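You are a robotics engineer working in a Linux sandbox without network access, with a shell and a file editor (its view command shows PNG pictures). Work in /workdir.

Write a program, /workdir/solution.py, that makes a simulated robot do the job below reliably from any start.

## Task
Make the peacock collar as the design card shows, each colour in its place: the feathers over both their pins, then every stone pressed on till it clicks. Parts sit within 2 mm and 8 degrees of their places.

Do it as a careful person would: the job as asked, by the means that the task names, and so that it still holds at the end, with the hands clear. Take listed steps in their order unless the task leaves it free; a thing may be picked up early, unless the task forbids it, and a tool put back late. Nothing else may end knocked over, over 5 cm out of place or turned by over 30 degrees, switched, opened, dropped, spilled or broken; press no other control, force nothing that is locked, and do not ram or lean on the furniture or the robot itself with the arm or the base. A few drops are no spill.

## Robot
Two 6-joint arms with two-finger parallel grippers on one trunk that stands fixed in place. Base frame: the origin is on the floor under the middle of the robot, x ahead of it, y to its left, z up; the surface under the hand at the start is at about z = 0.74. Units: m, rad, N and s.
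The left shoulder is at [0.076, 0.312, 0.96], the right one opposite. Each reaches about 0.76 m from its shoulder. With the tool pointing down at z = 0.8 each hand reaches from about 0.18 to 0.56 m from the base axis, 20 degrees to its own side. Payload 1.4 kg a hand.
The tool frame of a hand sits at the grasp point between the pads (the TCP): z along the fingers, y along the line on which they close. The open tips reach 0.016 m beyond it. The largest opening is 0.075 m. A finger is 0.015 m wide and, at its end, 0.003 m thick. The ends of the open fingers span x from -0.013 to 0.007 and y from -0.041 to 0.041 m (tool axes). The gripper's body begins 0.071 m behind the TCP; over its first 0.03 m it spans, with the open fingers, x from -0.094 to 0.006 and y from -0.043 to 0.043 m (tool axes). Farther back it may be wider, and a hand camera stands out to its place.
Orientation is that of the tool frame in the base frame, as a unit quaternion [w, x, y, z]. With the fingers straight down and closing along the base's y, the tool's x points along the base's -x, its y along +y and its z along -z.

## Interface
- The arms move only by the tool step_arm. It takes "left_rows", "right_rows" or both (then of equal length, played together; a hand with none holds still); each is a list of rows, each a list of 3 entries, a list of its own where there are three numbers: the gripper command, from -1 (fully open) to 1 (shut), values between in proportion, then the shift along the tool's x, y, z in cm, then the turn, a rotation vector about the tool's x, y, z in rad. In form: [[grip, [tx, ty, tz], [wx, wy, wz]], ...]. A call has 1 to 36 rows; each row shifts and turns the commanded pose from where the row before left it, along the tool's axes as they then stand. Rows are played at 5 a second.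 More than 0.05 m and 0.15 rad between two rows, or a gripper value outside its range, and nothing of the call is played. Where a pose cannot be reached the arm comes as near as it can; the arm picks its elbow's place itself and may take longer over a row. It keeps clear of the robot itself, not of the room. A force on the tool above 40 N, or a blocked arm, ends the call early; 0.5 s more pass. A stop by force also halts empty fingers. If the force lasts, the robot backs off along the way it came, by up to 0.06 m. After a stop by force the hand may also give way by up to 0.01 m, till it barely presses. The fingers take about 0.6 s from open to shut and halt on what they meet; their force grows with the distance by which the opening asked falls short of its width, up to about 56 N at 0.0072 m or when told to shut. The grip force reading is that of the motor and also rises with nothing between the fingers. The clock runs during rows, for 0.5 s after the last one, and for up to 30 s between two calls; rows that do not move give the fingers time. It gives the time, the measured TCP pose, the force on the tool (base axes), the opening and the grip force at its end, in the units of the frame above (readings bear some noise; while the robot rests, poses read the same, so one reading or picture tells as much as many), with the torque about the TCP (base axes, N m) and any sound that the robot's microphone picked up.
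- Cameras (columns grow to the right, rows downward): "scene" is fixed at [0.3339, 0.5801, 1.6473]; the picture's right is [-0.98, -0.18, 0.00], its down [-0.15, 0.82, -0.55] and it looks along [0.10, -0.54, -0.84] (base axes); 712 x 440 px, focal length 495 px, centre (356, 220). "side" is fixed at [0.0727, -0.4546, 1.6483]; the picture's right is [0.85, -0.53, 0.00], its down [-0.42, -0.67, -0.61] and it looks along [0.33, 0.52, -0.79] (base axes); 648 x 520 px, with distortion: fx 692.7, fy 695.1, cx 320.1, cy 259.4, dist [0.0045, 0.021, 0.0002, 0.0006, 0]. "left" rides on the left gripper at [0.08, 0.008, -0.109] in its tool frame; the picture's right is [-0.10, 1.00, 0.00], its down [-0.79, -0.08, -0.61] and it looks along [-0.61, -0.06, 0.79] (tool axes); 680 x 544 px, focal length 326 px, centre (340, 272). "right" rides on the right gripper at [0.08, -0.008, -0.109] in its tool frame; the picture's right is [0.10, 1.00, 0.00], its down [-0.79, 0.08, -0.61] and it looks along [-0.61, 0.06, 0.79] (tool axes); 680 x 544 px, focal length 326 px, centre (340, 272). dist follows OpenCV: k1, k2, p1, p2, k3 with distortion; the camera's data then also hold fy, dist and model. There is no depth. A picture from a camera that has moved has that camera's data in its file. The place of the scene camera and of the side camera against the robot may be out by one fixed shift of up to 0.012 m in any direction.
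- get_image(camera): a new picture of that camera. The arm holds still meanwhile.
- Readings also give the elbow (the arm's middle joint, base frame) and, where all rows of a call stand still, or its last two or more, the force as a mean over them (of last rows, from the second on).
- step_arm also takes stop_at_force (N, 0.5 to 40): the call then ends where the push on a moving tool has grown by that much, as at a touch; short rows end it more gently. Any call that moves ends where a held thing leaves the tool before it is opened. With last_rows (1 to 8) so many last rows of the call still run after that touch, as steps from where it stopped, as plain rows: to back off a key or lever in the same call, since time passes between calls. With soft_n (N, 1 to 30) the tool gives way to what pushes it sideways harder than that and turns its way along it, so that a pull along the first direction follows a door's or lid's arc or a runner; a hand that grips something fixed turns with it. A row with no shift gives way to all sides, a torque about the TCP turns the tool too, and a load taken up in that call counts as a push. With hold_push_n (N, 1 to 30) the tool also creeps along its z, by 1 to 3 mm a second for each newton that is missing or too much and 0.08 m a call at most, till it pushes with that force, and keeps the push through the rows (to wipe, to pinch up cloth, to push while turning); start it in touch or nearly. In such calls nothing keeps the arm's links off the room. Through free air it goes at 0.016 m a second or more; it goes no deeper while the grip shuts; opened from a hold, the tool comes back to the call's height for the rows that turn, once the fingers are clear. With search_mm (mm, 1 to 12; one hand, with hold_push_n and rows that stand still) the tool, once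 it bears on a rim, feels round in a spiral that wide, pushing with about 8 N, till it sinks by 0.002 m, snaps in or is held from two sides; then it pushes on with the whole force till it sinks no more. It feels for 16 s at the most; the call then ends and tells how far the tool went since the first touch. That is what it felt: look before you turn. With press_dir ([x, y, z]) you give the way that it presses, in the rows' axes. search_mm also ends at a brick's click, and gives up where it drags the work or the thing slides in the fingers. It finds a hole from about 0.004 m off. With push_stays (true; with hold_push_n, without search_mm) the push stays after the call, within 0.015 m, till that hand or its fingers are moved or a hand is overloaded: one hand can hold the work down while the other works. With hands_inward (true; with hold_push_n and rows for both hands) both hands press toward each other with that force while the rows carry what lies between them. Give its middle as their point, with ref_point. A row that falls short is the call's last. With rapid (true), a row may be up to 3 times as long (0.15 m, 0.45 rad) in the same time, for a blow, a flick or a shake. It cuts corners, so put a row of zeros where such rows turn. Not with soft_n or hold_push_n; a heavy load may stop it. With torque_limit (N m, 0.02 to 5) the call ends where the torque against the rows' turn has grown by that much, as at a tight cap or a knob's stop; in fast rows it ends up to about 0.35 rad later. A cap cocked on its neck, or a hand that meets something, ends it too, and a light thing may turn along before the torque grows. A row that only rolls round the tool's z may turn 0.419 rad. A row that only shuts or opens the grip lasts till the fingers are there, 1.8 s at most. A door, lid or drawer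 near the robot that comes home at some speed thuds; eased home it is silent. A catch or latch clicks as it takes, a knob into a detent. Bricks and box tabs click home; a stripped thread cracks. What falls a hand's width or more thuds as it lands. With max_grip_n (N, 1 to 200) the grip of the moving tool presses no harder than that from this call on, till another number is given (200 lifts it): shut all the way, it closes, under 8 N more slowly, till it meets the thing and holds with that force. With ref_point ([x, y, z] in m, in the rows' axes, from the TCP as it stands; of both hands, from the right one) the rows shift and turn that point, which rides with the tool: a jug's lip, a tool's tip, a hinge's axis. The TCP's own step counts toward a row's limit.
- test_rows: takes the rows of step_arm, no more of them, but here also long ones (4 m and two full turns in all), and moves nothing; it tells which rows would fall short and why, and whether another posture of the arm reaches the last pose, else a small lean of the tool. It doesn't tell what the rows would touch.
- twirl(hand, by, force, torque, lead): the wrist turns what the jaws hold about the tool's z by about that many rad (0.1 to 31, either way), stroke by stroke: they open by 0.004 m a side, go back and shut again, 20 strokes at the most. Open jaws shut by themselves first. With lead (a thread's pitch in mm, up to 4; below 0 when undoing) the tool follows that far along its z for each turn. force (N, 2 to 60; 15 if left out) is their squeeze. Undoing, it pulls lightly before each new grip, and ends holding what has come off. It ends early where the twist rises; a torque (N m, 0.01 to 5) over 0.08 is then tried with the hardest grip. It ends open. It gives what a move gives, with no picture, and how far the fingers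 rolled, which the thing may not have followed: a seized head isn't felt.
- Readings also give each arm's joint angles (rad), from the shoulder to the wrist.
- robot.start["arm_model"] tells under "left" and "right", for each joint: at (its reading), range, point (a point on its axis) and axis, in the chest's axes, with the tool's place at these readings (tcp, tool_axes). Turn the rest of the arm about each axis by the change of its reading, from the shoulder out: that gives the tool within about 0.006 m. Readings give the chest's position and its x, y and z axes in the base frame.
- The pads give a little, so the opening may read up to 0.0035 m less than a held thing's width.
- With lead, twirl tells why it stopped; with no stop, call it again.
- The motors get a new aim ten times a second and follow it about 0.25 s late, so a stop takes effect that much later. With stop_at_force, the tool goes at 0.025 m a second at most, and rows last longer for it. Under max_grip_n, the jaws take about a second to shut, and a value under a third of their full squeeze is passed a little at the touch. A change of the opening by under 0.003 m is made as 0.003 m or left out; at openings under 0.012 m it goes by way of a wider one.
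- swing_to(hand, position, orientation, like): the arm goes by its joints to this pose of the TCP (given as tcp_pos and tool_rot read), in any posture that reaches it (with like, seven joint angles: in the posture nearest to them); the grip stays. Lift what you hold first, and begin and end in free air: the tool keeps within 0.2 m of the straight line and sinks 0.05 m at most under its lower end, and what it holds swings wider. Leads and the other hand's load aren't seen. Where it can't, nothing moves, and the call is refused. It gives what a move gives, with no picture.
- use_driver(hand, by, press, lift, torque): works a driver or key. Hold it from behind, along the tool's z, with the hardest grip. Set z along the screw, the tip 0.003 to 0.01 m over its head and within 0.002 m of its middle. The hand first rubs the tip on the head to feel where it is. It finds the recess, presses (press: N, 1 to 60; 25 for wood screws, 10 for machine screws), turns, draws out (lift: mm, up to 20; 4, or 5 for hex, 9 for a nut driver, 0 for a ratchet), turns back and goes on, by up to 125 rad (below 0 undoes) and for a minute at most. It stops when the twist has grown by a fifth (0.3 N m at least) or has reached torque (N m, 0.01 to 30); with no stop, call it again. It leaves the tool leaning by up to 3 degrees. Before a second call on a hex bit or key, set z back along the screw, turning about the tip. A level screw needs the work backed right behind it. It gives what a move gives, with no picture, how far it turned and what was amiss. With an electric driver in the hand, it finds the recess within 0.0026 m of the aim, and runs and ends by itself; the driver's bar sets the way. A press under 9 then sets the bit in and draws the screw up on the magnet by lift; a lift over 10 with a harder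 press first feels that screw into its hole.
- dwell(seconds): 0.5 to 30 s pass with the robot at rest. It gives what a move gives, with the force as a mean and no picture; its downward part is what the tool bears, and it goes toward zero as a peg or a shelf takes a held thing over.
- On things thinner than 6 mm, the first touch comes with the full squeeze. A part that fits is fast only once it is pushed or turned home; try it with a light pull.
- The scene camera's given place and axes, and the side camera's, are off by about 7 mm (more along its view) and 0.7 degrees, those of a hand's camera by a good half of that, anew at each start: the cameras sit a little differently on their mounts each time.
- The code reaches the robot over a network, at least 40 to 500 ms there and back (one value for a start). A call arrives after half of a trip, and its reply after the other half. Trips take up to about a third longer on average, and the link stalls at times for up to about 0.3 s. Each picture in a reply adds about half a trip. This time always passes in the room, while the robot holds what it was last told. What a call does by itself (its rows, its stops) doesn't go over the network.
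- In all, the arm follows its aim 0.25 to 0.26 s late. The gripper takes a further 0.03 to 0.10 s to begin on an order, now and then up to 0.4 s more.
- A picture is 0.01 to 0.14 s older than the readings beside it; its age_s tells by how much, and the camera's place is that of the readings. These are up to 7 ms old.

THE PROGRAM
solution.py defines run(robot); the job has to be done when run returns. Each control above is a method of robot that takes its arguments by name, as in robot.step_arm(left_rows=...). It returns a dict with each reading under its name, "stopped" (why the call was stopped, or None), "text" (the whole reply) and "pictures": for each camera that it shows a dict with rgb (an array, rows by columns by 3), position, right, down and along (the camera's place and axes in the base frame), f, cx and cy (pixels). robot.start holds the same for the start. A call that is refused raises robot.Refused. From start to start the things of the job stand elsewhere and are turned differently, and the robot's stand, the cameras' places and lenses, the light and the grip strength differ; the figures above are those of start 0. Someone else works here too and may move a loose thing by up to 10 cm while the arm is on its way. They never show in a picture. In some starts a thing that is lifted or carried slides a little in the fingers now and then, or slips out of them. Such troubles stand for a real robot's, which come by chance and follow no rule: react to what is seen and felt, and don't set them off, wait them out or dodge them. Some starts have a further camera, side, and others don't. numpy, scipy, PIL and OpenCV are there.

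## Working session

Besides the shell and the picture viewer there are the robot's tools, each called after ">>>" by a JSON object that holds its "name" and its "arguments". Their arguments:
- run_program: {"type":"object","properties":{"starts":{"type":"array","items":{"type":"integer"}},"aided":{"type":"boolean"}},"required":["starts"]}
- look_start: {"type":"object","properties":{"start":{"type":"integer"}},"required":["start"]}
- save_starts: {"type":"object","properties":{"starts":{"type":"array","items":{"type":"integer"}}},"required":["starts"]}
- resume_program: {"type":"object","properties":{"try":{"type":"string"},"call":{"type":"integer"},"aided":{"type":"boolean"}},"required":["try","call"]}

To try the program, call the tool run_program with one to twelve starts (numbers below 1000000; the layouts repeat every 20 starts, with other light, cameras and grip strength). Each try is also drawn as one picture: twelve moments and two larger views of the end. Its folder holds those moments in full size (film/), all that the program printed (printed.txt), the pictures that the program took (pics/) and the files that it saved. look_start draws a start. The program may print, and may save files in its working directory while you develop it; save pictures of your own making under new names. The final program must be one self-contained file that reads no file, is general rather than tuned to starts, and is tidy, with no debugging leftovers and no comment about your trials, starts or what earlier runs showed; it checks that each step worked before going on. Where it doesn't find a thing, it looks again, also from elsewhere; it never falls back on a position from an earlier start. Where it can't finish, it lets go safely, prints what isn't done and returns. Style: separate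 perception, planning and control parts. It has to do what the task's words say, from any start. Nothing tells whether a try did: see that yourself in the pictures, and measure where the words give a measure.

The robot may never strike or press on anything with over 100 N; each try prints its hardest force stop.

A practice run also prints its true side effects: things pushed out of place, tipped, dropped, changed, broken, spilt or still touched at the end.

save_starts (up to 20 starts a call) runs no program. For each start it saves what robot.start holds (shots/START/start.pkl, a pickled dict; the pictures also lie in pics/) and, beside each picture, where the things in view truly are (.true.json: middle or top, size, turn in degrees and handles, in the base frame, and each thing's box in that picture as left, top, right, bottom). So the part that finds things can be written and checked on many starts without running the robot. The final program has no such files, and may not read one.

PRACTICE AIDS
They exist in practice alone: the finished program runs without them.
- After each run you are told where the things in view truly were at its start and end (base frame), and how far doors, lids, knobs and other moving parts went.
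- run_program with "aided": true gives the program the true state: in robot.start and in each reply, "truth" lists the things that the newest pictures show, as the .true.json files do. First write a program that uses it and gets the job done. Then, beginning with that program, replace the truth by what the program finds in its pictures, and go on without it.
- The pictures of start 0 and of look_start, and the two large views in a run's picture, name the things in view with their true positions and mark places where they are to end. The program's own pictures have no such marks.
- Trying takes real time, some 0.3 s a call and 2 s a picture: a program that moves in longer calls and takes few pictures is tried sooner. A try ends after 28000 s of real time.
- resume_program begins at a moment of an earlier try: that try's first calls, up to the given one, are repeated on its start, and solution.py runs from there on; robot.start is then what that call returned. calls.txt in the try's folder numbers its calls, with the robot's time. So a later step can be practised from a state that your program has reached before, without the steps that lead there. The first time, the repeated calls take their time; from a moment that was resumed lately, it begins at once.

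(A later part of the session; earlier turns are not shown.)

```bash
cd /workdir; cat src/f_job.py tmp/dev.py; cat tmp/load.py tmp/show.py
```

```text
# ======================================================================================
# The job
# ======================================================================================

PRESS_FORCE = 36    # N, the hardest push on a stone
SLOT_TRIES = 6


class GiveUp(Exception):
    pass


class Job:
    def __init__(self, robot):
        self.robot = robot
        self.arms = [Arm(robot, hand) for hand in HANDS]
        self.arm = None         # the arm at work; the other one is parked
        self.slots, self.stock = [], []
        self.held = None        # the kind in the working hand

    # ---- looking ----

    def seated(self):
        return [(slot.kind, slot.place) for slot in self.slots if slot.filled]

    def measure_camera(self, arm):
        """Finds how the hand camera is mounted, from the fingers in its picture."""
        picture = Picture(self.robot.start["pictures"][arm.hand])
        for _ in range(4):
            tool = arm.chain.forward(arm.angles)[0]
            mount = measure_mount(picture, tool, arm.width)
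            if mount is not None:
                arm.calibration = Calibration(arm.chain, mount)
                return
            arm.play([arm.solve_nominal(shifted(tool, (0, 0.06 * arm.side, 0)))])
            picture = arm.snapshot()
        raise GiveUp(f"the {arm.hand} camera does not show its fingers clearly")

    def use(self, arm):
        if self.arm not in (None, arm):
            self.arm.park()
        self.arm = arm

    def view(self, aim, distance, yaw=0.0, pitch=0.1):
        self.arm.move(viewpoint(self.arm.calibration, np.asarray(aim), distance, yaw, pitch), CLEAR_Z)
        return self.arm.look()

    def see_collar(self, picture, rough=False):
        """The collar's fit, if it is about where it was."""
        collar = self.arm.calibration.collar
        fit = fit_collar(picture, inverse(picture.camera) @ collar, self.seated(), rough)
        if fit is None:
            note("  no collar")  # dev
            return None
        change = difference(picture.camera @ fit.seen, collar)
        note("  collar", round(fit.share, 2), fit.count, rel(collar, picture.camera @ fit.seen))  # dev
        limit = 3 if rough else 1
        near = np.linalg.norm(change[:3]) < limit * 8 * MM and np.linalg.norm(change[3:]) < limit * 2 * DEG
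        return fit if near else None

    def learn(self, picture, collar=None, parts=()):
        """Corrects the arm's calibration, and with it the picture's pose."""
        calibration = self.arm.calibration
        camera = calibration.collar @ inverse(collar.seen) if collar else picture.camera
        resting = [(kind, fit) for kind, fit in parts
                   if abs((camera @ fit.seen)[2, 3] - calibration.rest_height) < 4 * MM
                   and tilt_of(camera @ fit.seen) < 2 * DEG and fit.seen[2, 3] < 0.4]
        calibration.learn(self.arm.angles, collar, resting)
        picture.camera = self.arm.camera

    def find_collar(self):
        side = self.arm.side
        for x, y in ((0.43, 0), (0.36, 0.06 * side), (0.5, 0), (0.43, -0.08 * side)):
            picture = self.view((x, y, COLLAR_Z), 0.33, -0.2 * side)
            fit = search_collar(picture, (0.45, 0), (0.2, 0.22), self.seated())
            if fit:
                self.arm.calibration.restart_collar(picture.camera @ fit.seen)
                self.learn(picture, fit)
                note("found collar", self.arm.hand, fit.share, fit.count, rel(np.eye(4), self.arm.calibration.collar))  # dev
                return
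        raise GiveUp("the collar is not to be found")

    def calibrate(self):
        """Looks at the collar from several sides."""
        self.find_collar()
        side = self.arm.side
        for aim, distance, yaw, pitch in (((-0.03, 0, 0), 0.25, 0, 0.45),
                                          ((-0.02, 0.04 * side, 0), 0.21, -1.1 * side, 0.1),
                                          ((-0.05, 0, 0), 0.2, 0.1 * side, 0.1)):
            try:
                picture = self.view(apply(self.arm.calibration.collar, aim), distance, yaw, pitch)
            except Unreachable:
                continue
            fit = self.see_collar(picture, rough=True)
            if fit:
                self.learn(picture, fit)
            else:
                self.find_collar()

    def read_card(self):
        x, y = self.arm.calibration.collar[:2, 3]
        side = self.arm.side
        for ahead, aside, height, pitch in ((-0.05, 0.05, 1.03, 0.9), (-0.09, 0, 1.03, 0.95),
                                            (-0.05, 0.1, 1.07, 0.8), (-0.12, -0.03, 1.0, 1.05)):
            try:
                self.arm.move(pose((x + ahead, y + aside * side, height),
                                   tool_axes(-2.5 * aside * side, pitch)), CLEAR_Z)
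            except Unreachable:
                continue
            design = read_design(self.arm.look())
            note("card", design and [str(k) for k in design])  # dev
            if design:
                self.slots = slots_of(design)
                return
        raise GiveUp("the design card cannot be read")

    def note_parts(self, picture, middle, half_size, collar=None):
        """Brings the stock up to date with what lies in this part of the table."""
        calibration = self.arm.calibration
        found = [(kind, fit) for kind, fit in find_parts(picture, middle[:2], half_size)
                 if not self.is_seated(kind, picture.camera @ fit.seen)]
        self.learn(picture, collar, found)
        parts = []
        for kind, fit in found:
            where = picture.camera @ fit.seen
            note("   ", kind, round(fit.share, 2), fit.count, rel(np.eye(4), where))  # dev
            if abs(where[2, 3] - calibration.rest_height) < 3.5 * MM and not kind.is_feather:
                sight = where[:3, 3] - picture.camera[:3, 3]
                where = pose(where[:3, 3] + sight * (calibration.rest_height - where[2, 3]) / sight[2])
            parts.append(Part(kind, where))
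        self.stock = parts + [old for old in self.stock if all(
            np.linalg.norm((old.pose - new.pose)[:2, 3]) > 20 * MM for new in parts)]
        return parts

    def is_seated(self, kind, where):
        return any(slot.filled and slot.kind.name == kind.name and np.linalg.norm(
            (self.arm.calibration.collar @ slot.place - where)[:2, 3]) < 9 * MM for slot in self.slots)

    def survey(self, aim, distance=0.3):
        picture = self.view(aim, distance, pitch=0.15)
        self.note_parts(picture, aim, (0.2, 0.2), self.see_collar(picture, rough=True))

    def survey_side(self):
        for ahead in (0, -0.09):
            self.survey(apply(self.arm.calibration.collar, (ahead, 0.26 * self.arm.side, 0)))

    # ---- taking a part ----

    def pick(self, part, slot):
        """Takes the part; gives its pose in the tool frame, or None if that failed."""
        arm, calibration, kind = self.arm, self.arm.calibration, part.kind
        arm.opening = kind.width + 18 * MM
        for _ in range(4):
            grasp = plan_grasp(calibration, kind, (part.pose, calibration.collar @ slot.place))
            if grasp is None:
                raise Unreachable(f"the {arm.hand} hand cannot bring the {slot}")
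            arm.move(shifted(facing(calibration, kind, part.pose) @ grasp, 0.03 * UP), CLEAR_Z)
            self.stock.remove(part)
            alike = [other for other in self.note_parts(arm.look(), part.pose[:3, 3], (0.12, 0.12))
                     if other.kind == kind]
            if not alike:
                return None
            before = part.pose
            part = min(alike, key=lambda other: np.linalg.norm((other.pose - before)[:2, 3]))
            if np.linalg.norm((part.pose - before)[:3, 3]) < 12 * MM:
                break
        where = facing(calibration, kind, part.pose)
        tolerance = np.array((3.5, 4, 1.3) if kind.is_feather else (2, 3, 1.0)) * MM
        for attempt in range(4):
            arm.move(where @ grasp, height=0.018)
            picture = arm.look()
            fit = fit_part(picture, kind, inverse(picture.camera) @ where, lying_spread(0.7 * MM))
            if fit is None:
                note("  part gone")  # dev
                arm.lift(0.03)
                return None
            seen = facing(calibration, kind, picture.camera @ fit.seen)
            miss = (inverse(seen) @ arm.tool - grasp)[:3, 3]
            note("  before grip", round(fit.share, 2), fit.count, miss * 1e3, rel(where, seen))  # dev
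            where = seen if kind.is_feather else pose(seen[:3, 3], where[:3, :3])
            if np.all(abs(miss) < tolerance * (1 + 0.25 * attempt)):
                break
        else:
            arm.lift(0.03)
            return None
        self.stock.remove(part)
        self.held = kind
        arm.set_fingers(0)
        in_hand = inverse(arm.tool) @ where
        in_hand = pose(in_hand[:3, 3] * (1, 0, 1), inverse(grasp)[:3, :3])
        note("  width", arm.width, arm.reply[f"{arm.hand}_gripper_force"], rel(inverse(grasp), in_hand))  # dev
        if not arm.holds(kind):
            self.let_go()
            return None
        arm.lift(0.028)
        return in_hand

    def let_go(self):
        arm = self.arm
        arm.relax()
        arm.set_fingers(self.held.width + 8 * MM)
        self.held = None
        arm.lift(0.028)

    # ---- putting it on ----

    def see_held(self, picture, in_hand):
        """The held part's pose in the tool frame, measured anew: it may have slid."""
        kind, mount = self.held, self.arm.calibration.mount
        if not self.arm.holds(kind):
            raise Interrupted("the hand is empty")
        side = (1 * MM, 3 * DEG) if kind.is_feather else (0.2 * MM, 0.01 * DEG)
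        fits = [fit_part(picture, kind, inverse(mount) @ in_hand,
                         np.array([slide, side[0], sink, (2 if kind.is_feather else 0.3) * DEG, tip, side[1]]), reaches)
                for slide, sink, tip, reaches in (
                    (2 * MM, 0.6 * MM, 1.5 * DEG, (6, 4, 3, 2, 1.5)),
                    (5 * MM, 4 * MM, 10 * DEG, (16, 13, 10, 8, 6, 4, 3, 2, 1.5)))]
        note("  held", *[f and (float(round(f.share, 2)), f.count, rel(in_hand, mount @ f.seen)) for f in fits])  # dev
        if fits[0] and not (fits[1] and (kind.is_feather or fits[1].share > fits[0].share + 0.15)):
            return mount @ fits[0].seen
        return mount @ fits[1].seen if fits[1] else in_hand

    def look_past(self, in_hand):
        """Gives a picture with the held part masked, and that part's pose in the tool frame."""
        picture = self.arm.look()
        in_hand = self.see_held(picture, in_hand)
        seen = inverse(self.arm.calibration.mount) @ in_hand
        picture.hidden = picture.covered([outline(picture, self.held, seen)], margin=3)
        return picture, in_hand

    def seat(self, slot):
        """The slot's pose, as the working arm knows it."""
        return facing(self.arm.calibration, slot.kind, self.arm.calibration.collar @ slot.place)

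    def hover(self, slot, in_hand):
        """Brings the held part over its stud and measures both there."""
        arm = self.arm
        for _ in range(3):
            target = shifted(self.seat(slot), (slot.stud + 7 * MM) * UP) @ inverse(in_hand)
            arm.move(target, CARRY_Z + target[2, 3] - (target @ in_hand)[2, 3])
            picture, in_hand = self.look_past(in_hand)
            fit = self.see_collar(picture) or self.see_collar(picture, rough=True)
            if fit:
                self.learn(picture, fit)
                return in_hand
            self.find_collar()
        raise GiveUp("the collar is not clear to see")

    def place(self, slot, in_hand):
        """Puts the held part over its stud, and presses a stone on; gives whether that worked."""
        arm, kind = self.arm, slot.kind
        in_hand = self.hover(slot, in_hand)
        lead = np.zeros(3)
        probes = np.array([(0, 0), (0, 0), (0, 0), (-1, 0), (1, 0), (0, 1), (0, -1), (-2, 0), (2, 0), (0, 0)])
        for probe in probes * MM:
            seat = self.seat(slot)
            target = seat @ pose((*probe, -1.5 * MM)) @ inverse(in_hand)
            arm.clicked = False
            arm.move(shifted(target, lead), height=slot.stud + 8 * MM, touching=True)
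            picture, in_hand = self.look_past(in_hand)
            fit = self.see_collar(picture)
            if fit is None:
                arm.lift(0.02)
                in_hand = self.hover(slot, in_hand)
                continue
            tool = arm.calibration.collar @ inverse(arm.calibration.mount @ fit.seen)
            off = inverse(seat) @ tool @ in_hand
            note("  PART-SLOT", rel(np.eye(4), off), "probe", probe * 1e3, "lead", lead * 1e3)  # dev
            keep(off=off, kind=str(kind), slot=slot.name)  # dev
            if kind.is_feather:
                ends = apply(off, [(0, 0, 0), (HOLE_SPACING, 0, 0)])
                if ends[:, 2].max() < 3 * MM and np.linalg.norm(ends[0, :2]) < 2.5 * MM:
                    self.let_go()
                    return True
            elif off[2, 3] < 3.2 * MM and np.linalg.norm(off[:2, 3]) < 3 * MM:
                clicked = arm.press(PRESS_FORCE)
                self.let_go()
                return clicked or self.press_from_above(slot)
            lead += 0.5 * (target - tool)[:3, 3] * (1, 1, 0)
        raise GiveUp(f"the {slot} does not go on")

    def sits(self, picture, slot):
        """Whether the picture shows the slot's part in its place."""
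        seat = self.seat(slot)
        fit = self.see_collar(picture)
        camera = self.arm.calibration.collar @ inverse(fit.seen) if fit else picture.camera
        return self.sits_in(picture, camera, slot, seat)

    def sits_in(self, picture, camera, slot, seat):
        stones = [outline(picture, other.kind, inverse(camera) @ self.seat(other))
                  for other in self.slots if other.filled and not other.kind.is_feather]
        feather = slot.kind.is_feather
        spread = lying_spread(3 * MM, 5 * DEG) if feather else lying_spread(0.3 * MM)
        fit = fit_part(picture, slot.kind, inverse(camera) @ seat, spread, (5, 4, 3, 2, 1.5),
                       picture.covered(stones) if feather else None)
        if fit is None:
            note("  sits?", slot, None)  # dev
            return False
        off = inverse(seat) @ camera @ fit.seen
        note("  sits?", slot, round(fit.share, 2), fit.count, rel(np.eye(4), off))  # dev
        ends = apply(off, [(0, 0, 0), (HOLE_SPACING * feather, 0, 0)]) - [(0, 0, 0), (HOLE_SPACING * feather, 0, 0)]
        return bool(np.all(abs(ends) < 2.5 * MM) and tilt_of(off) < 4 * DEG)

    def press_from_above(self, slot):
        """Presses a stone that sits on its stud with the shut fingers' ends."""
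        arm = self.arm
        for _ in range(2):
            if not self.sits(arm.look(), slot):
                return False
            grasp = plan_grasp(arm.calibration, slot.kind, [self.seat(slot)])
            arm.set_fingers(0)
            top = apply(self.seat(slot), (0, 0, STONE_HEIGHT))
            axes = (self.seat(slot) @ grasp)[:3, :3]
            arm.move(pose(top - axes @ (2.5 * MM, 0, FINGER_END), axes), touching=True)
            clicked = arm.press(PRESS_FORCE)
            arm.lift(0.022)
            arm.set_fingers(0.04)
            if clicked:
                return True
        return False

    # ---- all of it ----

    def transfer(self, part, slot):
        slot.tries += 1
        note("==", self.arm.hand, slot, "try", slot.tries, "from", part.pose[:3, 3] * 1e3)  # dev
        try:
            in_hand = self.pick(part, slot)
            if in_hand is not None and self.place(slot, in_hand):
                slot.filled = self.sits(self.arm.look(), slot)
        except Interrupted as reason:
            note("INTERRUPTED", reason)  # dev
            self.arm.look()  # dev
            if self.held:
                self.let_go()
            self.survey(self.arm.tool[:3, 3] * (1, 1, 0) + REST_Z * UP, 0.24)
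        note("   ->", slot.filled)  # dev

    def arm_for(self, part):
        return self.arms[0 if part.pose[1, 3] > self.arm.calibration.collar[1, 3] else 1]

    def fill(self, slots):
        searched = False
        while waiting := [slot for slot in slots if not slot.filled and slot.tries < SLOT_TRIES]:
            pairs = match(waiting, self.stock, self.arm.calibration.collar)
            if pairs:
                slot, part = min(pairs, key=lambda pair: self.arm_for(pair[1]) is not self.arm)
                self.use(self.arm_for(part))
                self.transfer(part, slot)
                searched = False
            elif searched:
                raise GiveUp(f"no {waiting[0].kind} is to be found")
            else:
                for arm in sorted(self.arms, key=lambda arm: arm is not self.arm):
                    self.use(arm)
                    self.survey_side()
                    self.survey(arm.calibration.collar[:3, 3])
                searched = True

    def inspect(self):
        """Checks from above that all that was put on is still in place."""
        note("== inspect")  # dev
        doubtful = [slot for slot in self.slots if slot.filled]
        for aim, yaw in (((-0.045, 0, 0), 0), ((-0.03, 0.03, 0), -0.5), ((-0.03, -0.03, 0), 0.3)):
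            if not doubtful:
                break
            self.arm.opening = FULL_OPENING
            picture = self.view(apply(self.arm.calibration.collar, aim), 0.24, yaw * self.arm.side)
            fit = self.see_collar(picture, rough=True)
            if fit is None:
                self.find_collar()
                continue
            self.learn(picture, fit)
            camera = self.arm.calibration.collar @ inverse(fit.seen)
            doubtful = [slot for slot in doubtful
                        if not self.sits_in(picture, camera, slot, self.seat(slot))]
        for slot in doubtful:
            slot.filled = False

    def assemble(self):
        for arm in self.arms:
            self.measure_camera(arm)
        self.arms[0].park()
        for arm in self.arms[::-1]:
            self.use(arm)
            self.calibrate()
            if not self.slots:
                self.read_card()
            self.survey_side()
        for name in ("feather", "stone"):
            slots = [slot for slot in self.slots if slot.kind.name == name]
            while any(not slot.filled and slot.tries < SLOT_TRIES for slot in slots):
                self.fill(slots)
                self.inspect()
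            if not all(slot.filled for slot in slots):
                return

    def finish(self):
        if self.arm:
            self.arm.park()
        missing = [str(slot) for slot in self.slots if not slot.filled]
        print("The collar is finished." if self.slots and not missing
              else "Not done: " + (", ".join(missing) or "the whole collar"))


def run(robot):
    job = Job(robot)
    try:
        job.assemble()
    except (GiveUp, Unreachable, Interrupted, robot.Refused) as trouble:
        print(f"Stopped, as {trouble}.")
    job.finish()


# ---- dev ----
import pickle as _pickle, time as _time, traceback as _tb
np.set_printoptions(suppress=True, linewidth=200, precision=1)
_LOG = []
_F = None
def note(*a):
    global _F
    if _F is None: _F = open('notes.txt', 'w')
    print('[%d]' % len(_LOG), *a, file=_F, flush=True)
def keep(**k): _LOG[-1].setdefault('keep', {}).update(k)
class _Proxy:
    def __init__(s, r): s._r = r; s.start = r.start; s.Refused = r.Refused
    def __getattr__(s, n):
        f = getattr(s._r, n)
        def call(**k):
            r = f(**k); _LOG.append(dict(name=n, args=k, r={a: b for a, b in r.items() if a != 'pictures'}))
            if r.get('pictures'): _LOG[-1]['pic'] = {c: {a: b for a, b in p.items() if a != 'rgb'} for c, p in r['pictures'].items()}
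            return r
        return call
_run = run
def run(robot):
    try: _run(_Proxy(robot))
    except Exception: note(_tb.format_exc()); print(_tb.format_exc()[-600:])
    finally: _pickle.dump(_LOG, open('log.pkl', 'wb'))
def rel(a, b):
    d = difference(inverse(a) @ b, np.eye(4)); return np.r_[d[:3] / MM, d[3:] / DEG]
import sys,glob,pickle,os;sys.path.insert(0,'/workdir/tmp')
for _f in sorted(glob.glob('/workdir/src/[a-e]_*.py')): exec(compile(open(_f).read(),_f,'exec'))
from plot import panel,grid
np.set_printoptions(suppress=True,linewidth=200,precision=2)
def crop(pic,c,H,S,pts=(),W=None):
    W=W or H;u=np.round(c).astype(int)
    im=cv2.getRectSubPix(np.clip(pic.rgb[:,:,::-1],0,255).astype(np.uint8),(2*W+1,2*H+1),(float(u[0]),float(u[1])))
    im=cv2.resize(im,None,fx=S,fy=S,interpolation=cv2.INTER_CUBIC if S>1 else cv2.INTER_AREA)
    for P,col in pts:
        for p in P: cv2.circle(im,tuple(int(v) for v in np.clip(((p-u+[W,H]+.5)*S-.5).round(),-999,9999)),1,col,-1)
    return im
import json
def note(*a): pass
def runlog(run):
    """log entries with pictures attached and the latest readings"""
    d=glob.glob(f'/workdir/runs/{run}_*')[0];L=pickle.load(open(d+'/log.pkl','rb'))
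    fs=sorted([f for f in glob.glob(d+'/pics/*.png') if not os.path.basename(f).startswith('000_')],key=lambda f:int(os.path.basename(f).split('_')[0]));k=0;last=None
    for i,e in enumerate(L):
        e['n']=i+1
        if e['name']=='get_image':
            e['h']=e['args']['camera'];e['file']=fs[k] if k<len(fs) else None;k+=1;e['last']=last
        elif 'left_tcp_pos' in e['r']: last=e['r']
    return L
def shot(e): return dict(e['pic'][e['h']],rgb=cv2.imread(e['file'])[:,:,::-1])
def rel(a,b):
    d=difference(inverse(a)@b,np.eye(4));return np.r_[d[:3]/MM,d[3:]/DEG]
exec(open('/workdir/tmp/load.py').read())
# show.py run n1,n2,.. [scale cx cy H W cols]
L=runlog(sys.argv[1]);ns=[int(x) for x in sys.argv[2].split(',')];a=[float(x) for x in sys.argv[3:]]
S,cx,cy,H,W,cols=a+[4,345,235,55,60,3][len(a):]
ims=[]
for n in ns:
    e=L[n-1];im=crop(Picture(shot(e)),(cx if e['h']=='left' else 680-cx,cy),int(H),S,W=int(W));im=(255*(im/255.)**0.75).astype(np.uint8);cv2.putText(im,str(n),(3,16),0,0.6,(0,255,255),2);ims.append(im)
grid(ims,int(cols))
```

```bash
cd /workdir; ls runs/011_start3; tail -n +170 runs/011_start3/notes.txt | grep -v '  move ' | cut -c1-200 | head -270
```

```text
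calls.txt
film
film.png
log.pkl
notes.txt
pics
printed.txt
solution.py
[107]   held (0.99, 91, array([-0.2, -0. ,  0.4, -0.2, -0.2, -0. ])) (0.97, 89, array([-0.5, -0. ,  0.7, -0.3,  0. , -0. ]))
[107]   collar 0.97 178 [-0.1  0.2 -0.4  0.1  0.1  0.1]
[107]   PART-SLOT [-0.8  0.3  8.4 -0.1 -0.4 -0. ] probe [-1.  0.] lead [-0.3 -0.2  0. ]
[109]   held (0.99, 91, array([ 0.1,  0. ,  0. ,  0.1, -0.4,  0. ])) (1.0, 92, array([ 0.1,  0. , -0. ,  0.1, -0.4,  0. ]))
[109]   collar 0.98 182 [0.1 0.5 0.5 0.2 0.  0.1]
[109]   PART-SLOT [-0.3 -2.2  8.3 -0.3 -0.3  0.1] probe [1. 0.] lead [-0.6 -0.3  0. ]
[111]   held (1.0, 92, array([ 0.1,  0. , -0.1,  0.1, -0.4, -0. ])) (1.0, 92, array([ 0.3,  0. , -0.2,  0.1, -0.5, -0. ]))
[111]   collar 0.98 182 [ 0.1 -0.   0.2  0.1  0.  -0. ]
[111]   PART-SLOT [ 0.5  1.6  7.9  0.2 -0.7  0.1] probe [0. 1.] lead [0.1 0.7 0. ]
[113]   held (0.98, 90, array([-0.1, -0. ,  0.2, -0.3, -0.2, -0. ])) (0.98, 90, array([-0.2, -0. ,  0.3, -0.3, -0.1, -0. ]))
[113]   collar 0.98 184 [ 0.5 -0.   0.2  0.2 -0.  -0. ]
[113]   PART-SLOT [ 0.6 -0.9  8.3 -0.1 -0.4 -0.2] probe [ 0. -1.] lead [-0.   0.4  0. ]
[115]   held (0.99, 91, array([ 0.1,  0. , -0.1,  0.2, -0.5, -0. ])) (0.99, 91, array([ 0.3,  0. , -0.2,  0.2, -0.6, -0. ]))
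[115]   collar 0.97 171 [0.2 0.5 0.  0.2 0.  0. ]
[115]   PART-SLOT [-1.7  0.6  8.1  0.3 -0.8 -0.2] probe [-2.  0.] lead [-0.4  0.4  0. ]
[117]   held (1.0, 92, array([ 0. , -0. ,  0.1, -0.1, -0.3,  0. ])) (1.0, 92, array([-0. , -0. ,  0.1, -0.1, -0.2,  0. ]))
[117]   collar 0.98 168 [-0.9 -0.1 -0.3  0.1  0.1  0. ]
[117]   PART-SLOT [ 2.   0.1  1.2 -0.1 -0.6  0.2] probe [2. 0.] lead [-0.4  0.1  0. ]
[121]   collar 0.83 170 [-0.4 -0.5  1.1  0.3  0.   0.1]
[121]   sits? large blue feather on ray 5 0.98 90 [ 1.1 -0.  -2.2 -0.2 -1.   0.1]
[121]    -> True
[121] == right green feather on ray 6 try 1 from [ 432.2 -277.6  755.4]
[123]     green feather 1.0 92 [ 434.2 -328.2  755.    -0.2   -0.     4.1]
[123]     green feather 1.0 92 [ 430.8 -277.4  754.7   -0.1    0.1    4. ]
[123]     teal feather 1.0 92 [ 423.8 -172.7  753.9   -0.2    0.     3.9]
[123]     purple feather 1.0 92 [ 427.1 -223.6  754.4   -0.1    0.1    4. ]
[125]   before grip 1.0 92 [-0.4 -0.5  2.2] [-0.4 -0.6 -0.5 -0.3  0.1 -0.1]
[127]   before grip 1.0 92 [-0.7  0.3  0.2] [ 0.5  0.1  0.2 -0.1 -0.1  0. ]
[128]   width 0.0255 59.8 [ 0.7  0.  -0.2  0.   0.   0. ]
[131]   held (1.0, 92, array([ 0.3,  0.1,  0. ,  0.4, -0.1, -0.2])) (1.0, 92, array([ 0.3,  0.1, -0. ,  0.4, -0.1, -0.2]))
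[131]   collar 0.98 217 [-1.7  1.2  1.   0.3  0.1  0.3]
[133]   held (1.0, 92, array([ 0. , -0. ,  0. , -0.1, -0.3,  0. ])) (1.0, 92, array([-0. , -0. ,  0.1, -0.1, -0.3,  0. ]))
[133]   collar 0.97 180 [ 0.4  0.3  0.1  0.1 -0.1  0.1]
[133]   PART-SLOT [-0.4 -0.3  0.5  0.   0.  -0.1] probe [0. 0.] lead [0. 0. 0.]
[137]   collar 0.86 207 [ 0.2 -0.5  0.7  0.2  0.   0.1]
[137]   sits? green feather on ray 6 0.97 89 [-0.8 -0.3  0.7 -0.2 -0.  -0.2]
[137]    -> True
[137] == right teal feather on ray 7 try 1 from [ 423.8 -172.7  753.9]
[139]     teal feather 1.0 92 [ 424.2 -172.9  754.8   -0.1    0.1    3.9]
[139]     purple feather 1.0 92 [ 427.6 -223.7  755.    -0.2    0.1    3.9]
[141]   before grip 1.0 92 [ 0.2 -1.3  0.7] [ 0.   0.6 -0.  -0.2  0.   0. ]
[142]   width 0.0256 59.5 [0.8 0.  1.1 0.  0.  0. ]
[145]   held (1.0, 92, array([ 0.2,  0.2, -0.2,  0.3, -0.2,  1.4])) (1.0, 92, array([ 0.3,  0.2, -0.3,  0.3, -0.3,  1.4]))
[145]   collar 0.98 180 [-0.7  0.6  0.7  0.3  0.1  0.3]
[147]   held (0.99, 91, array([ 0.1,  0. , -0. , -0. , -0.5,  0. ])) (0.99, 91, array([ 0.1,  0. , -0.1, -0. , -0.6,  0. ]))
[147]   collar 0.98 150 [0.2 0.3 0.5 0.2 0.  0.1]
[147]   PART-SLOT [-0.3  0.1  0.1 -0.1 -0.3 -0.3] probe [0. 0.] lead [0. 0. 0.]
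[151]   collar 0.83 165 [ 0.1 -0.2  1.2  0.3 -0.1  0.1]
[151]   sits? teal feather on ray 7 0.99 91 [-0.8  0.   0.8 -0.1  0.2 -0.3]
[151]    -> True
[151] == right green feather on ray 8 try 1 from [ 434.2 -328.2  755. ]
[153]     green feather 1.0 92 [ 433.4 -329.9  755.2   -0.3    0.2    3.8]
[153]     blue stone 1.0 24 [ 343.4 -282.8  755.5    0.4    0.8   -7. ]
[153]     purple feather 1.0 92 [ 426.7 -225.2  754.2   -0.3    0.2    3.7]
[153]     teal stone 0.97 29 [ 340.6 -235.5  751.8    0.9    0.9    1.1]
[155]   before grip 1.0 92 [ 0.3  0.2 -0.3] [ 1.1  0.5  0.6 -0.2 -0.1  0.1]
[156]   width 0.0255 59.9 [-0.4  0.   1.   0.   0.   0. ]
[159]   held (1.0, 92, array([-0.1,  0. , -0.4, -0. ,  0. ,  0.2])) (1.0, 92, array([ 0. ,  0.1, -0.6, -0. , -0.1,  0.2]))
[159]   collar 0.98 157 [-0.  -0.5  0.9 -0.   0.3  0.2]
[161]   held (0.97, 89, array([ 0. , -0. ,  0. , -0.2, -0.2,  0. ])) (0.97, 89, array([ 0.1, -0. , -0. , -0.2, -0.2,  0. ]))
[161]   collar 0.98 123 [-0.6  0.3  0.4  0.1 -0.2  0.1]
[161]   PART-SLOT [ 0.4 -0.1 -0.   0.2 -0.   0.1] probe [0. 0.] lead [0. 0. 0.]
[165]   collar 0.81 143 [ 0.  -0.1  1.5  0.2 -0.3  0.1]
[165]   sits? green feather on ray 8 0.98 90 [ 0.5 -0.1 -0.2  0.3  0.1  0.1]
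[165]    -> True
[165] == right purple feather on ray 9 try 1 from [ 426.7 -225.2  754.2]
[167]     purple feather 1.0 92 [ 428.  -223.8  755.3   -0.2    0.1    3.9]
[169]   before grip 1.0 92 [ 0.1 -0.4  0.3] [-0.7 -0.1 -0.4 -0.2  0.  -0. ]
[170]   width 0.0255 59.6 [-0.1  0.   0.8  0.   0.   0. ]
[173]   held (1.0, 92, array([ 0.7,  0.1, -0.2, -0.4, -0.2,  0.5])) (1.0, 92, array([ 0.8,  0.1, -0.3, -0.4, -0.3,  0.5]))
[173]   collar 1.0 125 [-0.2 -0.5 -0.4 -0.5  0.5  0.3]
[175]   held (1.0, 92, array([ 0. , -0. ,  0. ,  0. , -0.1, -0. ])) (1.0, 92, array([-0. , -0. ,  0.1,  0. , -0. , -0. ]))
[175]   collar 0.99 102 [ 0.5  0.6  0.4 -0.2  0.1  0.2]
[175]   PART-SLOT [ 0.3  0.5 -0.4 -0.1 -0.5  0. ] probe [0. 0.] lead [0. 0. 0.]
[179]   collar 0.79 120 [-0.5  0.1  1.  -0.1  0.1  0.1]
[179]   sits? purple feather on ray 9 0.97 89 [ 0.2  0.4 -0.2 -0.  -0.3 -1.6]
[179]    -> True
[179] == inspect
[181]   collar 1.0 439 [-0.5 -0.2 -0.2  0.2  0.3  0.1]
[181]   sits? purple feather on ray 1 0.98 90 [ 0.1  0.3  0.   0.2 -0.1 -0.2]
[181]   sits? green feather on ray 2 0.97 89 [-0.3 -0.3  0.3 -0.2 -0.1  0.1]
[181]   sits? teal feather on ray 3 1.0 92 [ 0.2  0.1 -0.3  0.1  0.   0. ]
[181]   sits? green feather on ray 4 0.97 89 [ 0.3 -0.   0.1  0.   0.1 -0. ]
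[181]   sits? large blue feather on ray 5 1.0 73 [ 0.7  0.1 -3.8  0.8 -3.6  0.2]
[181]   sits? green feather on ray 6 1.0 87 [-0.3 -0.1  0.2 -0.6 -0.4 -0.1]
[181]   sits? teal feather on ray 7 0.99 91 [-0.3  0.4  0.6 -0.3 -0.4 -0.1]
[181]   sits? green feather on ray 8 0.98 90 [ 0.3  0.4  0.7 -0.2  0.2 -0.1]
[181]   sits? purple feather on ray 9 0.97 89 [ 0.2  0.8  0.8 -0.2  0.2 -1.6]
[183]   collar 1.0 337 [ 0.7  0.5  0.1  0.3  0.1 -0.1]
[183]   sits? large blue feather on ray 5 1.0 48 [-0.3 -0.1 -0.5 -2.  -2.6 -0.4]
[183] == right blue stone on ray 6 try 1 from [ 288.9 -239.3  754.1]
[185]     teal stone 1.0 59 [ 344.6 -235.6  754.    -0.2   -0.3   -1.5]
[185]     blue stone 0.98 58 [ 347.6 -281.2  754.3   -0.1   -0.4    3. ]
[185]     blue stone 0.98 58 [ 288.9 -239.3  754.     0.5   -0.6   -2.2]
[185]     orange stone 0.92 54 [ 348.9 -330.9  756.6   -0.5   -1.    -3.2]
[187]   before grip 0.86 51 [ 0.2 -0.5  0.3] [-0.1 -0.1 -0.4  0.1 -0.6 -0.1]
[188]   width 0.0151 60.2 [1.1 0.  0.8 0.  0.  0. ]
[191]   held (0.86, 32, array([-0.4,  0.1,  0.2, -0. , -2.5,  0. ])) (0.92, 34, array([-1.2,  0.1,  1.5, -0. , -3.6,  0. ]))
[191]   collar 1.0 232 [-0.7  1.1  0.6  0.3  0.1  0.2]
[193]   held (1.0, 37, array([ 0.2, -0. , -0.1,  0. , -0.4,  0. ])) (1.0, 37, array([ 0.3, -0. , -0.2,  0. , -0.6,  0. ]))
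[193]   collar 1.0 216 [ 0.3  0.6  1.   0.3 -0.   0.1]
[193]   PART-SLOT [ 0.8  0.6  1.1 -0.3 -0.4 -0.1] probe [0. 0.] lead [0. 0. 0.]
[194]   press 12 [-0.9, 0.0, 11.5] [-2.  2.  1. -1. -2. -4.] [ 0.1 -0.8 -0.9]
[195]   HEARD snap
[195]   press 18 [0.5, 0.2, 15.8] [ 0.  4.  5. -7.  2. -4.] [-0.2 -1.  -2.6]
[200]   collar 0.97 256 [0.  0.4 1.4 0.2 0.  0.2]
[200]   sits? blue stone on ray 6 0.98 58 [  0.7   0.3  -0.    0.2  -0.5 -11.7]
[200]    -> True
[200] == right orange stone on ray 7 try 1 from [ 293.8 -335.3  754.7]
[202]     blue stone 1.0 59 [ 345.1 -282.7  755.3   -0.    -0.1    0.8]
[202]     teal stone 0.97 57 [ 342.2 -237.7  754.7   -0.1   -0.1    0.6]
[202]     orange stone 0.86 51 [ 293.7 -336.5  755.1   -0.    -0.8   -9.7]
[202]     orange stone 0.81 48 [ 350.4 -332.8  753.9    0.2   -0.7  -13.2]
[204]   before grip 0.92 54 [-0.7 -0.6  0.6] [ 0.4  0.4 -0.3 -0.2 -0.8  0.2]
[205]   width 0.015 60.1 [1.5 0.  0.2 0.  0.  0. ]
[208]   held (0.95, 36, array([-0.9,  0.1,  0. , -0. , -3.5, -0. ])) (0.95, 37, array([-0.8,  0.1,  0.2, -0. , -4.9, -0. ]))
[208]   collar 1.0 252 [ 0.2  0.6  1.   0.2 -0.   0. ]
[210]   held (0.97, 37, array([ 0.1,  0.1,  0.1, -0. , -1.3,  0. ])) (0.97, 37, array([ 0.1,  0.1,  0.2, -0. , -1.9,  0. ]))
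[210]   collar 1.0 236 [-0.8  0.4  0.1  0.  -0.3  0.1]
[210]   PART-SLOT [ 0.7 -0.2  0.9  0.2 -1.3 -0.1] probe [0. 0.] lead [0. 0. 0.]
[211]   press 12 [-0.3, -0.2, 9.9] [ 0.  2.  0. -1.  0. -2.] [-0.  -0.1 -0.7]
[212]   HEARD snap
[212]   press 18 [-1.3, -0.7, 15.6] [-2.  3.  4. -8. -2. -3.] [ 0.3 -0.5 -2.1]
[217]   collar 0.99 261 [-0.7 -0.1  0.6  0.1 -0.3  0.1]
[217]   sits? orange stone on ray 7 0.9 53 [  0.4  -0.1   0.1   0.3  -0.9 -11.3]
[217]    -> True
[217] == right blue stone on ray 8 try 1 from [ 345.3 -282.7  755.1]
[219]     teal stone 1.0 59 [ 340.5 -237.3  755.1    0.    -0.2    0.7]
[219]     blue stone 1.0 59 [ 344.1 -282.1  754.2   -0.1   -0.7   -3.3]
[219]     orange stone 0.73 43 [ 346.7 -331.8  756.1   -0.2   -0.9    2.2]
[221]   before grip 1.0 59 [-0.7  0.6  0.6] [ 0.5 -0.  -0.5  0.1 -1.1 -0.1]
[222]   width 0.0152 59.9 [1.1 0.  0.1 0.  0.  0. ]
[225]   held (0.81, 30, array([ 0.8,  0.1, -0.1, -0. , -1.6,  0. ])) None
[225]   collar 0.99 312 [-0.9 -0.1  0.2 -0.1 -0.1  0. ]
[227]   held (0.95, 35, array([ 0.2,  0. ,  0. ,  0. , -0.2,  0. ])) (0.95, 35, array([ 0.2,  0. ,  0. ,  0. , -0.3,  0. ]))
[227]   collar 1.0 273 [ 0.9  1.1 -1.  -0.1  0.4  0.2]
[227]   PART-SLOT [ 0.1  0.4  0.8  0.  -0.8 -0.2] probe [0. 0.] lead [0. 0. 0.]
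[228]   press 12 [-0.7, -0.6, 9.2] [ 0.  1.  0.  0.  0. -2.] [-0.1 -0.2 -0.4]
[229]   HEARD snap
[229]   press 18 [-0.4, -0.1, 14.0] [ 1.  3.  4. -7.  2.  0.] [-0.3 -0.2 -2. ]
[234]   collar 0.98 330 [ 1.2  0.2 -0.2 -0.1  0.4  0.2]
[234]   sits? blue stone on ray 8 0.98 58 [ 0.1  0.3 -0.  -0.1 -0.1  0.8]
[234]    -> True
[234] == right orange stone on ray 9 try 1 from [ 347.3 -332.1  755.2]
[236]     orange stone 0.78 46 [ 347.2 -332.9  754.4   -0.1   -0.6   -4.1]
[236]     teal stone 0.75 44 [ 341.2 -237.3  753.3   -0.    -0.2   -4.2]
[238]   before grip 0.78 46 [-0.9  0.8  0. ] [ 1.1  0.4 -0.4 -0.2 -0.8  0.2]
[239]   width 0.0151 59.7 [1.3 0.  0.  0.  0.  0. ]
[242]   held (0.86, 31, array([ 0.4, -0.1, -0.4,  0.1, -1.3,  0. ])) (0.81, 30, array([ 1.2,  0.1, -1.2, -0. , -4. ,  0. ]))
[242]   collar 0.97 290 [ 0.7  0.6 -1.  -0.1  0.3  0.3]
[244]   held (0.95, 35, array([ 0.4,  0.2, -0.4, -0. , -1.9,  0. ])) (0.95, 35, array([ 1.2,  0.3, -1.4, -0.1, -2.9, -0. ]))
[244]   collar 0.98 251 [-0.2  0.3 -0.1 -0.   0.2  0.2]
[244]   PART-SLOT [ 0.8 -0.2  0.3 -0.1 -2.3 -0. ] probe [0. 0.] lead [0. 0. 0.]
[245]   press 12 [1.7, 0.4, 13.1] [ 0.  2.  1. -1.  0.  0.] [-0.4 -0.3 -1. ]
[246]   HEARD snap
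[246]   press 18 [0.5, -0.5, 14.4] [  0.   2.   7. -10.   2.  -1.] [-0.1 -0.5 -2.4]
[251]   collar 0.98 323 [ 0.6 -0.5  0.6 -0.   0.2  0. ]
[251]   sits? orange stone on ray 9 1.0 59 [ 0.4 -0.2 -0.1  0.1 -1.1  0.2]
[251]    -> True
[251] == right teal stone on the band's right stud try 1 from [ 340.2 -238.5  755.2]
[253]     teal stone 1.0 59 [ 341.5 -236.   753.3    0.2   -0.6   -3.5]
[255]   before grip 0.95 56 [-0.8  0.2  0.7] [ 1.4  0.9 -0.4  0.3 -1.   0. ]
[256]   width 0.0151 60.0 [1.7 0.  0.1 0.  0.  0. ]
[259]   held (0.86, 32, array([ 0.3,  0.2,  0.1, -0.1, -3.2,  0. ])) (0.92, 34, array([ 0.6,  0.2, -0.1, -0.1, -5. ,  0. ]))
[259]   collar 0.91 215 [ 0.3 -0.5 -1.5 -0.1  0.1 -0. ]
[261]   held (0.81, 30, array([ 0.4, -0. , -0.3, -0. , -0.9,  0. ])) (0.84, 31, array([ 1.1,  0.1, -1.2, -0. , -1.7, -0. ]))
[261]   collar 0.87 188 [-1.3  0.2  0.2 -0.1  0.1  0.2]
[261]   PART-SLOT [ 0.9  0.1  0.8 -0.  -0.8 -0.1] probe [0. 0.] lead [0. 0. 0.]
[262]   press 12 [-2.7, -1.9, 10.7] [ 0. -2.  8. -7.  2.  0.] [-0.  -0.4 -1. ]
[263]   HEARD snap
[263]   press 18 [-0.9, -1.6, 17.4] [  1.   0.  12. -12.   2.  -2.] [-0.5 -0.3 -3. ]
[268]   collar 0.88 252 [-0.6 -0.7  0.7 -0.   0.2 -0. ]
[268]   sits? teal stone on the band's right stud 0.75 44 [ 0.4 -0.1  0.  -0.1 -0.3 -0.8]
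[268]    -> True
[269] == left orange stone on ray 1 try 1 from [343.3 331.5 754.2]
[271]     green stone 1.0 59 [337.7 288.3 759.1   0.4   0.1   7. ]
[271]     teal stone 1.0 59 [317.3 382.7 755.8   0.1  -0.2  -0.7]
[271]     blue stone 1.0 59 [338.8 237.6 755.3  -0.   -0.3  -3.3]
[271]     orange stone 0.98 58 [341.5 332.2 754.7   0.1  -0.6  -1.7]
[273]   before grip 0.93 55 [-1.2  0.3 -0.1] [-0.3 -0.1 -0.3 -0.5 -0.3  0.3]
[274]   width 0.0151 60.2 [1.7 0.  0.7 0.  0.  0. ]
[277]   held (1.0, 36, array([ 1. ,  0.1, -0.7, -0. , -2.2,  0. ])) (0.97, 36, array([ 2.6,  0. , -2.7,  0. , -3.5, -0. ]))
[277]   collar 1.0 275 [-0.4  1.2 -0.7  0.2  0.3  0.4]
[279]   held (1.0, 36, array([ 0.6, -0. , -0.7,  0. , -0.8, -0. ])) (0.97, 37, array([ 1.9, -0.1, -2.7,  0. , -1.1,  0. ]))
[279]   collar 0.99 241 [-0.4 -0.  -0.3  0.   0.3 -0.3]
[279]   PART-SLOT [ 1.3 -0.  -0.2  0.2 -1.2  0.2] probe [0. 0.] lead [0. 0. 0.]
[280]   press 12 [-0.1, -0.4, 7.3] [ 0.  2.  1.  0.  2. -2.] [-0.5  0.7 -0.9]
[281]   HEARD snap
[281]   press 18 [0.0, -0.4, 16.8] [ 0.  4.  5. -7.  2. -2.] [-0.7  0.8 -2.5]
[286]   collar 0.98 312 [ 0.2  0.5  1.1  0.   0.3 -0.4]
[286]   sits? orange stone on ray 1 0.97 57 [ 0.3 -0.  -0.1 -0.2 -1.3  9. ]
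[286]    -> True
[286] == left blue stone on ray 2 try 1 from [338.6 237.8 755.7]
[288]     green stone 1.0 59 [340.1 286.3 755.9  -0.   -0.    4.3]
[288]     blue stone 1.0 38 [284.4 237.6 755.6   0.1   0.1  -5.7]
[288]     blue stone 1.0 59 [339.7 236.2 754.5   0.1  -0.    1.1]
[290]   before grip 0.95 56 [-0.5 -0.4 -0.1] [ 0.1  0.  -0.2  0.2 -0.6 -0.1]
[291]   width 0.015 60.0 [0.4 0.  0.2 0.  0.  0. ]
[294]   held (0.89, 33, array([ 1.1, -0. , -0.5,  0. ,  0.2, -0. ])) (0.95, 37, array([ 2.5, -0. , -2.5,  0. ,  0.4, -0. ]))
[294]   collar 0.99 293 [-0.2  0.7  0.   0.   0.4 -0.2]
[296]   held (0.92, 34, array([ 0.3, -0.1, -0.1, -0. , -1.1, -0. ])) (0.89, 34, array([ 0.8, -0.1, -0.7, -0. , -1.3, -0. ]))
[296]   collar 1.0 268 [ 0.1  0.1  0.1 -0.1  0.2 -0.3]
[296]   PART-SLOT [ 1.3 -0.   0.4  0.2 -1.7  0.4] probe [0. 0.] lead [0. 0. 0.]
[297]   press 12 [-0.7, 0.1, 10.4] [ 0.  2.  2. -2.  2.  0.] [-0.4  0.6 -1. ]
[298]   HEARD snap
[298]   press 18 [1.5, 0.5, 13.0] [ 0.  4.  7. -9.  4.  0.] [-0.9  1.2 -2.7]
[303]   collar 0.98 320 [ 0.5  0.9  1.1 -0.1  0.1 -0.2]
[303]   sits? blue stone on ray 2 0.98 58 [ 0.5  0.2 -0.   0.1 -0.7 -5.4]
[303]    -> True
[303] == left orange stone on ray 3 try 1 from [288.1 332.6 754.2]
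[305]     green stone 1.0 39 [337.4 287.6 757.1   0.3   0.2   8.9]
[305]     teal stone 1.0 45 [317.6 382.6 755.4  -0.3   0.1  -0.9]
[305]     blue stone 0.98 58 [283.4 238.4 755.1  -0.4  -0.2   0.7]
[305]     orange stone 0.95 56 [286.4 333.4 754.6   0.1  -0.4  -2.6]
[307]   before grip 0.95 56 [-1.4  0.7  0.4] [ 0.2  0.1 -0.3 -0.  -0.6  0. ]
[308]   width 0.0151 59.7 [ 1.7  0.  -0.4  0.   0.   0. ]
[311]   held (1.0, 37, array([ 0.5, -0. ,  0.1,  0. , -2.4, -0. ])) (1.0, 37, array([ 0.5, -0. ,  0.1,  0. , -3.3, -0. ]))
[311]   collar 1.0 226 [ 0.   0.   1.3 -0.2  0.1 -0.1]
[313]   held (0.97, 37, array([ 0.1, -0. ,  0.1,  0. , -1.4, -0. ])) (0.97, 37, array([-0. , -0. ,  0.5,  0. , -2. , -0. ]))
[313]   collar 1.0 202 [-1.  -0.1 -0.4 -0.1  0.2 -0.2]
[313]   PART-SLOT [ 0.8  0.5  0.9  0.2 -1.7  0.1] probe [0. 0.] lead [0. 0. 0.]
[314]   press 12 [0.8, -0.4, 11.0] [ 0.  1.  1. -2.  2.  0.] [ 0.1  0.3 -0.5]
[315]   HEARD snap
[315]   press 18 [-0.2, 0.3, 15.9] [-4.  5.  3. -5.  0.  0.] [ 0.   1.5 -2.1]
[320]   collar 1.0 237 [-0.5  0.7  0.7 -0.   0.2 -0.1]
[320]   sits? orange stone on ray 3 0.88 52 [ 0.5  0.3  0.1 -0.1 -1.1 -7.5]
[320]    -> True
[320] == left blue stone on ray 4 try 1 from [283.  238.8 755.7]
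[322]     green stone 1.0 59 [339.4 286.  757.1  -0.2  -0.2 -10.2]
[322]     blue stone 1.0 59 [283.8 237.7 756.8  -0.   -0.1   5.1]
[324]   before grip 1.0 59 [0.1 0.1 0.2] [-0.3 -0.1 -0.2  0.1 -0.7 -0.1]
[325]   width 0.0148 59.4 [ 0.1  0.  -0.2  0.   0.   0. ]
[328]   held (0.89, 34, array([ 0. ,  0. ,  0.1, -0. , -0.1,  0. ])) (0.89, 34, array([-0.1,  0. ,  0.3, -0. , -0.1,  0. ]))
[328]   collar 0.99 198 [-0.7 -0.5  0.8 -0.2  0.4 -0.3]
[330]   held (1.0, 38, array([ 0.1,  0. ,  0.2, -0. , -1. , -0. ])) (1.0, 38, array([-0.1,  0. ,  0.5, -0. , -1.3, -0. ]))
[330]   collar 0.99 186 [-0.4 -0.  -0.5 -0.1  0.3 -0.2]
[330]   PART-SLOT [ 0.6  0.6  1.2  0.3 -1.1  0.1] probe [0. 0.] lead [0. 0. 0.]
[331]   press 12 [0.5, 0.5, 8.8] [-2.  0.  0.  0.  0.  0.] [0.4 0.5 0. ]
[332]   HEARD snap
[332]   press 18 [-0.7, -0.3, 16.6] [ 0.  1.  5. -7.  2.  0.] [-0.1  0.6 -1.3]
[337]   collar 0.99 224 [ 0.6  0.1  1.  -0.2  0.3 -0.1]
[337]   sits? blue stone on ray 4 0.98 58 [ 0.3  0.3 -0.  -0.2 -0.7  2.7]
[337]    -> True
[337] == left green stone on ray 5 try 1 from [340.6 286.2 755.9]
[339]     green stone 1.0 59 [339.8 286.9 756.4   0.1   0.1   6.3]
[339]     teal stone 1.0 59 [318.1 382.8 755.9  -0.    0.   -4.1]
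[341]   before grip 0.92 54 [-0.1  1.1 -0.1] [-0.7  0.1 -0.2  0.3 -0.6 -0.2]
[342]   width 0.0152 59.8 [-0.2  0.   0.2  0.   0.   0. ]
[345]   held (0.87, 33, array([ 0.7, -0. , -0.5,  0.1,  0.7, -0. ])) (0.89, 34, array([ 1.8, -0.1, -2.1,  0.1,  1.1,  0. ]))
[345]   collar 1.0 207 [-0.2 -0.4  1.1 -0.4  0.4 -0.2]
[347]   held (0.76, 28, array([ 0.5, -0. , -0.2,  0. , -0.9, -0. ])) None
[347]   collar 1.0 183 [-1.  -0.6  0.  -0.2  0.3 -0.1]
[347]   PART-SLOT [ 0.8  0.2  0.8  0.4 -0.9  0.3] probe [0. 0.] lead [0. 0. 0.]
[348]   press 12 [0.3, -0.2, 10.5] [-2.  2.  0.  0.  1. -1.] [ 0.4  0.9 -0.7]
[349]   HEARD snap
[349]   press 18 [0.8, -1.4, 11.9] [ 0.  3.  5. -7.  3. -1.] [-0.1  1.  -2. ]
[354]   collar 0.98 240 [ 0.2 -0.3  1.6 -0.3  0.2 -0.1]
[354]   sits? green stone on ray 5 1.0 59 [ 0.1  0.3 -0.  -0.4 -1.   5.7]
[354]    -> True
[354] == left teal stone on the band's left stud try 1 from [318.  382.7 756. ]
[356]     teal stone 1.0 59 [315.4 383.7 757.4   0.1   0.1   7.4]
[358]   before grip 1.0 59 [-0.   0.6  1.3] [-0.4 -0.3 -0.2 -0.1  0.2 -0. ]
[360]   before grip 1.0 59 [-0.1  0.3  1.7] [ 0.3 -0.5 -0.2  0.1  0.4 -0.2]
[362]   before grip 0.95 56 [-0.5 -0.3  0.7] [ 0.5  0.  -0.2  0.   0.3 -0.2]
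[363]   width 0.0146 59.9 [1.3 0.  0.6 0.  0.  0. ]
[366]   held (0.88, 30, array([ 0.3, -0.2, -0.3,  0. , -1.1,  0. ])) (0.91, 32, array([ 1.3, -0.2, -1.4,  0. , -1.7, -0. ]))
[366]   collar 0.93 180 [-0.2  0.6 -1.1  0.1  0.2  0. ]
[368]   held (0.86, 30, array([ 0.5,  0.1, -0.4, -0. , -0.8,  0. ])) (0.89, 31, array([ 1.9,  0. , -2.1, -0. , -2.2, -0. ]))
[368]   collar 0.91 182 [ 0.4 -0.2  0.2  0.1 -0.  -0. ]
[368]   PART-SLOT [-2.5  0.6  3.9  0.  -0.3  0.2] probe [0. 0.] lead [0. 0. 0.]
```

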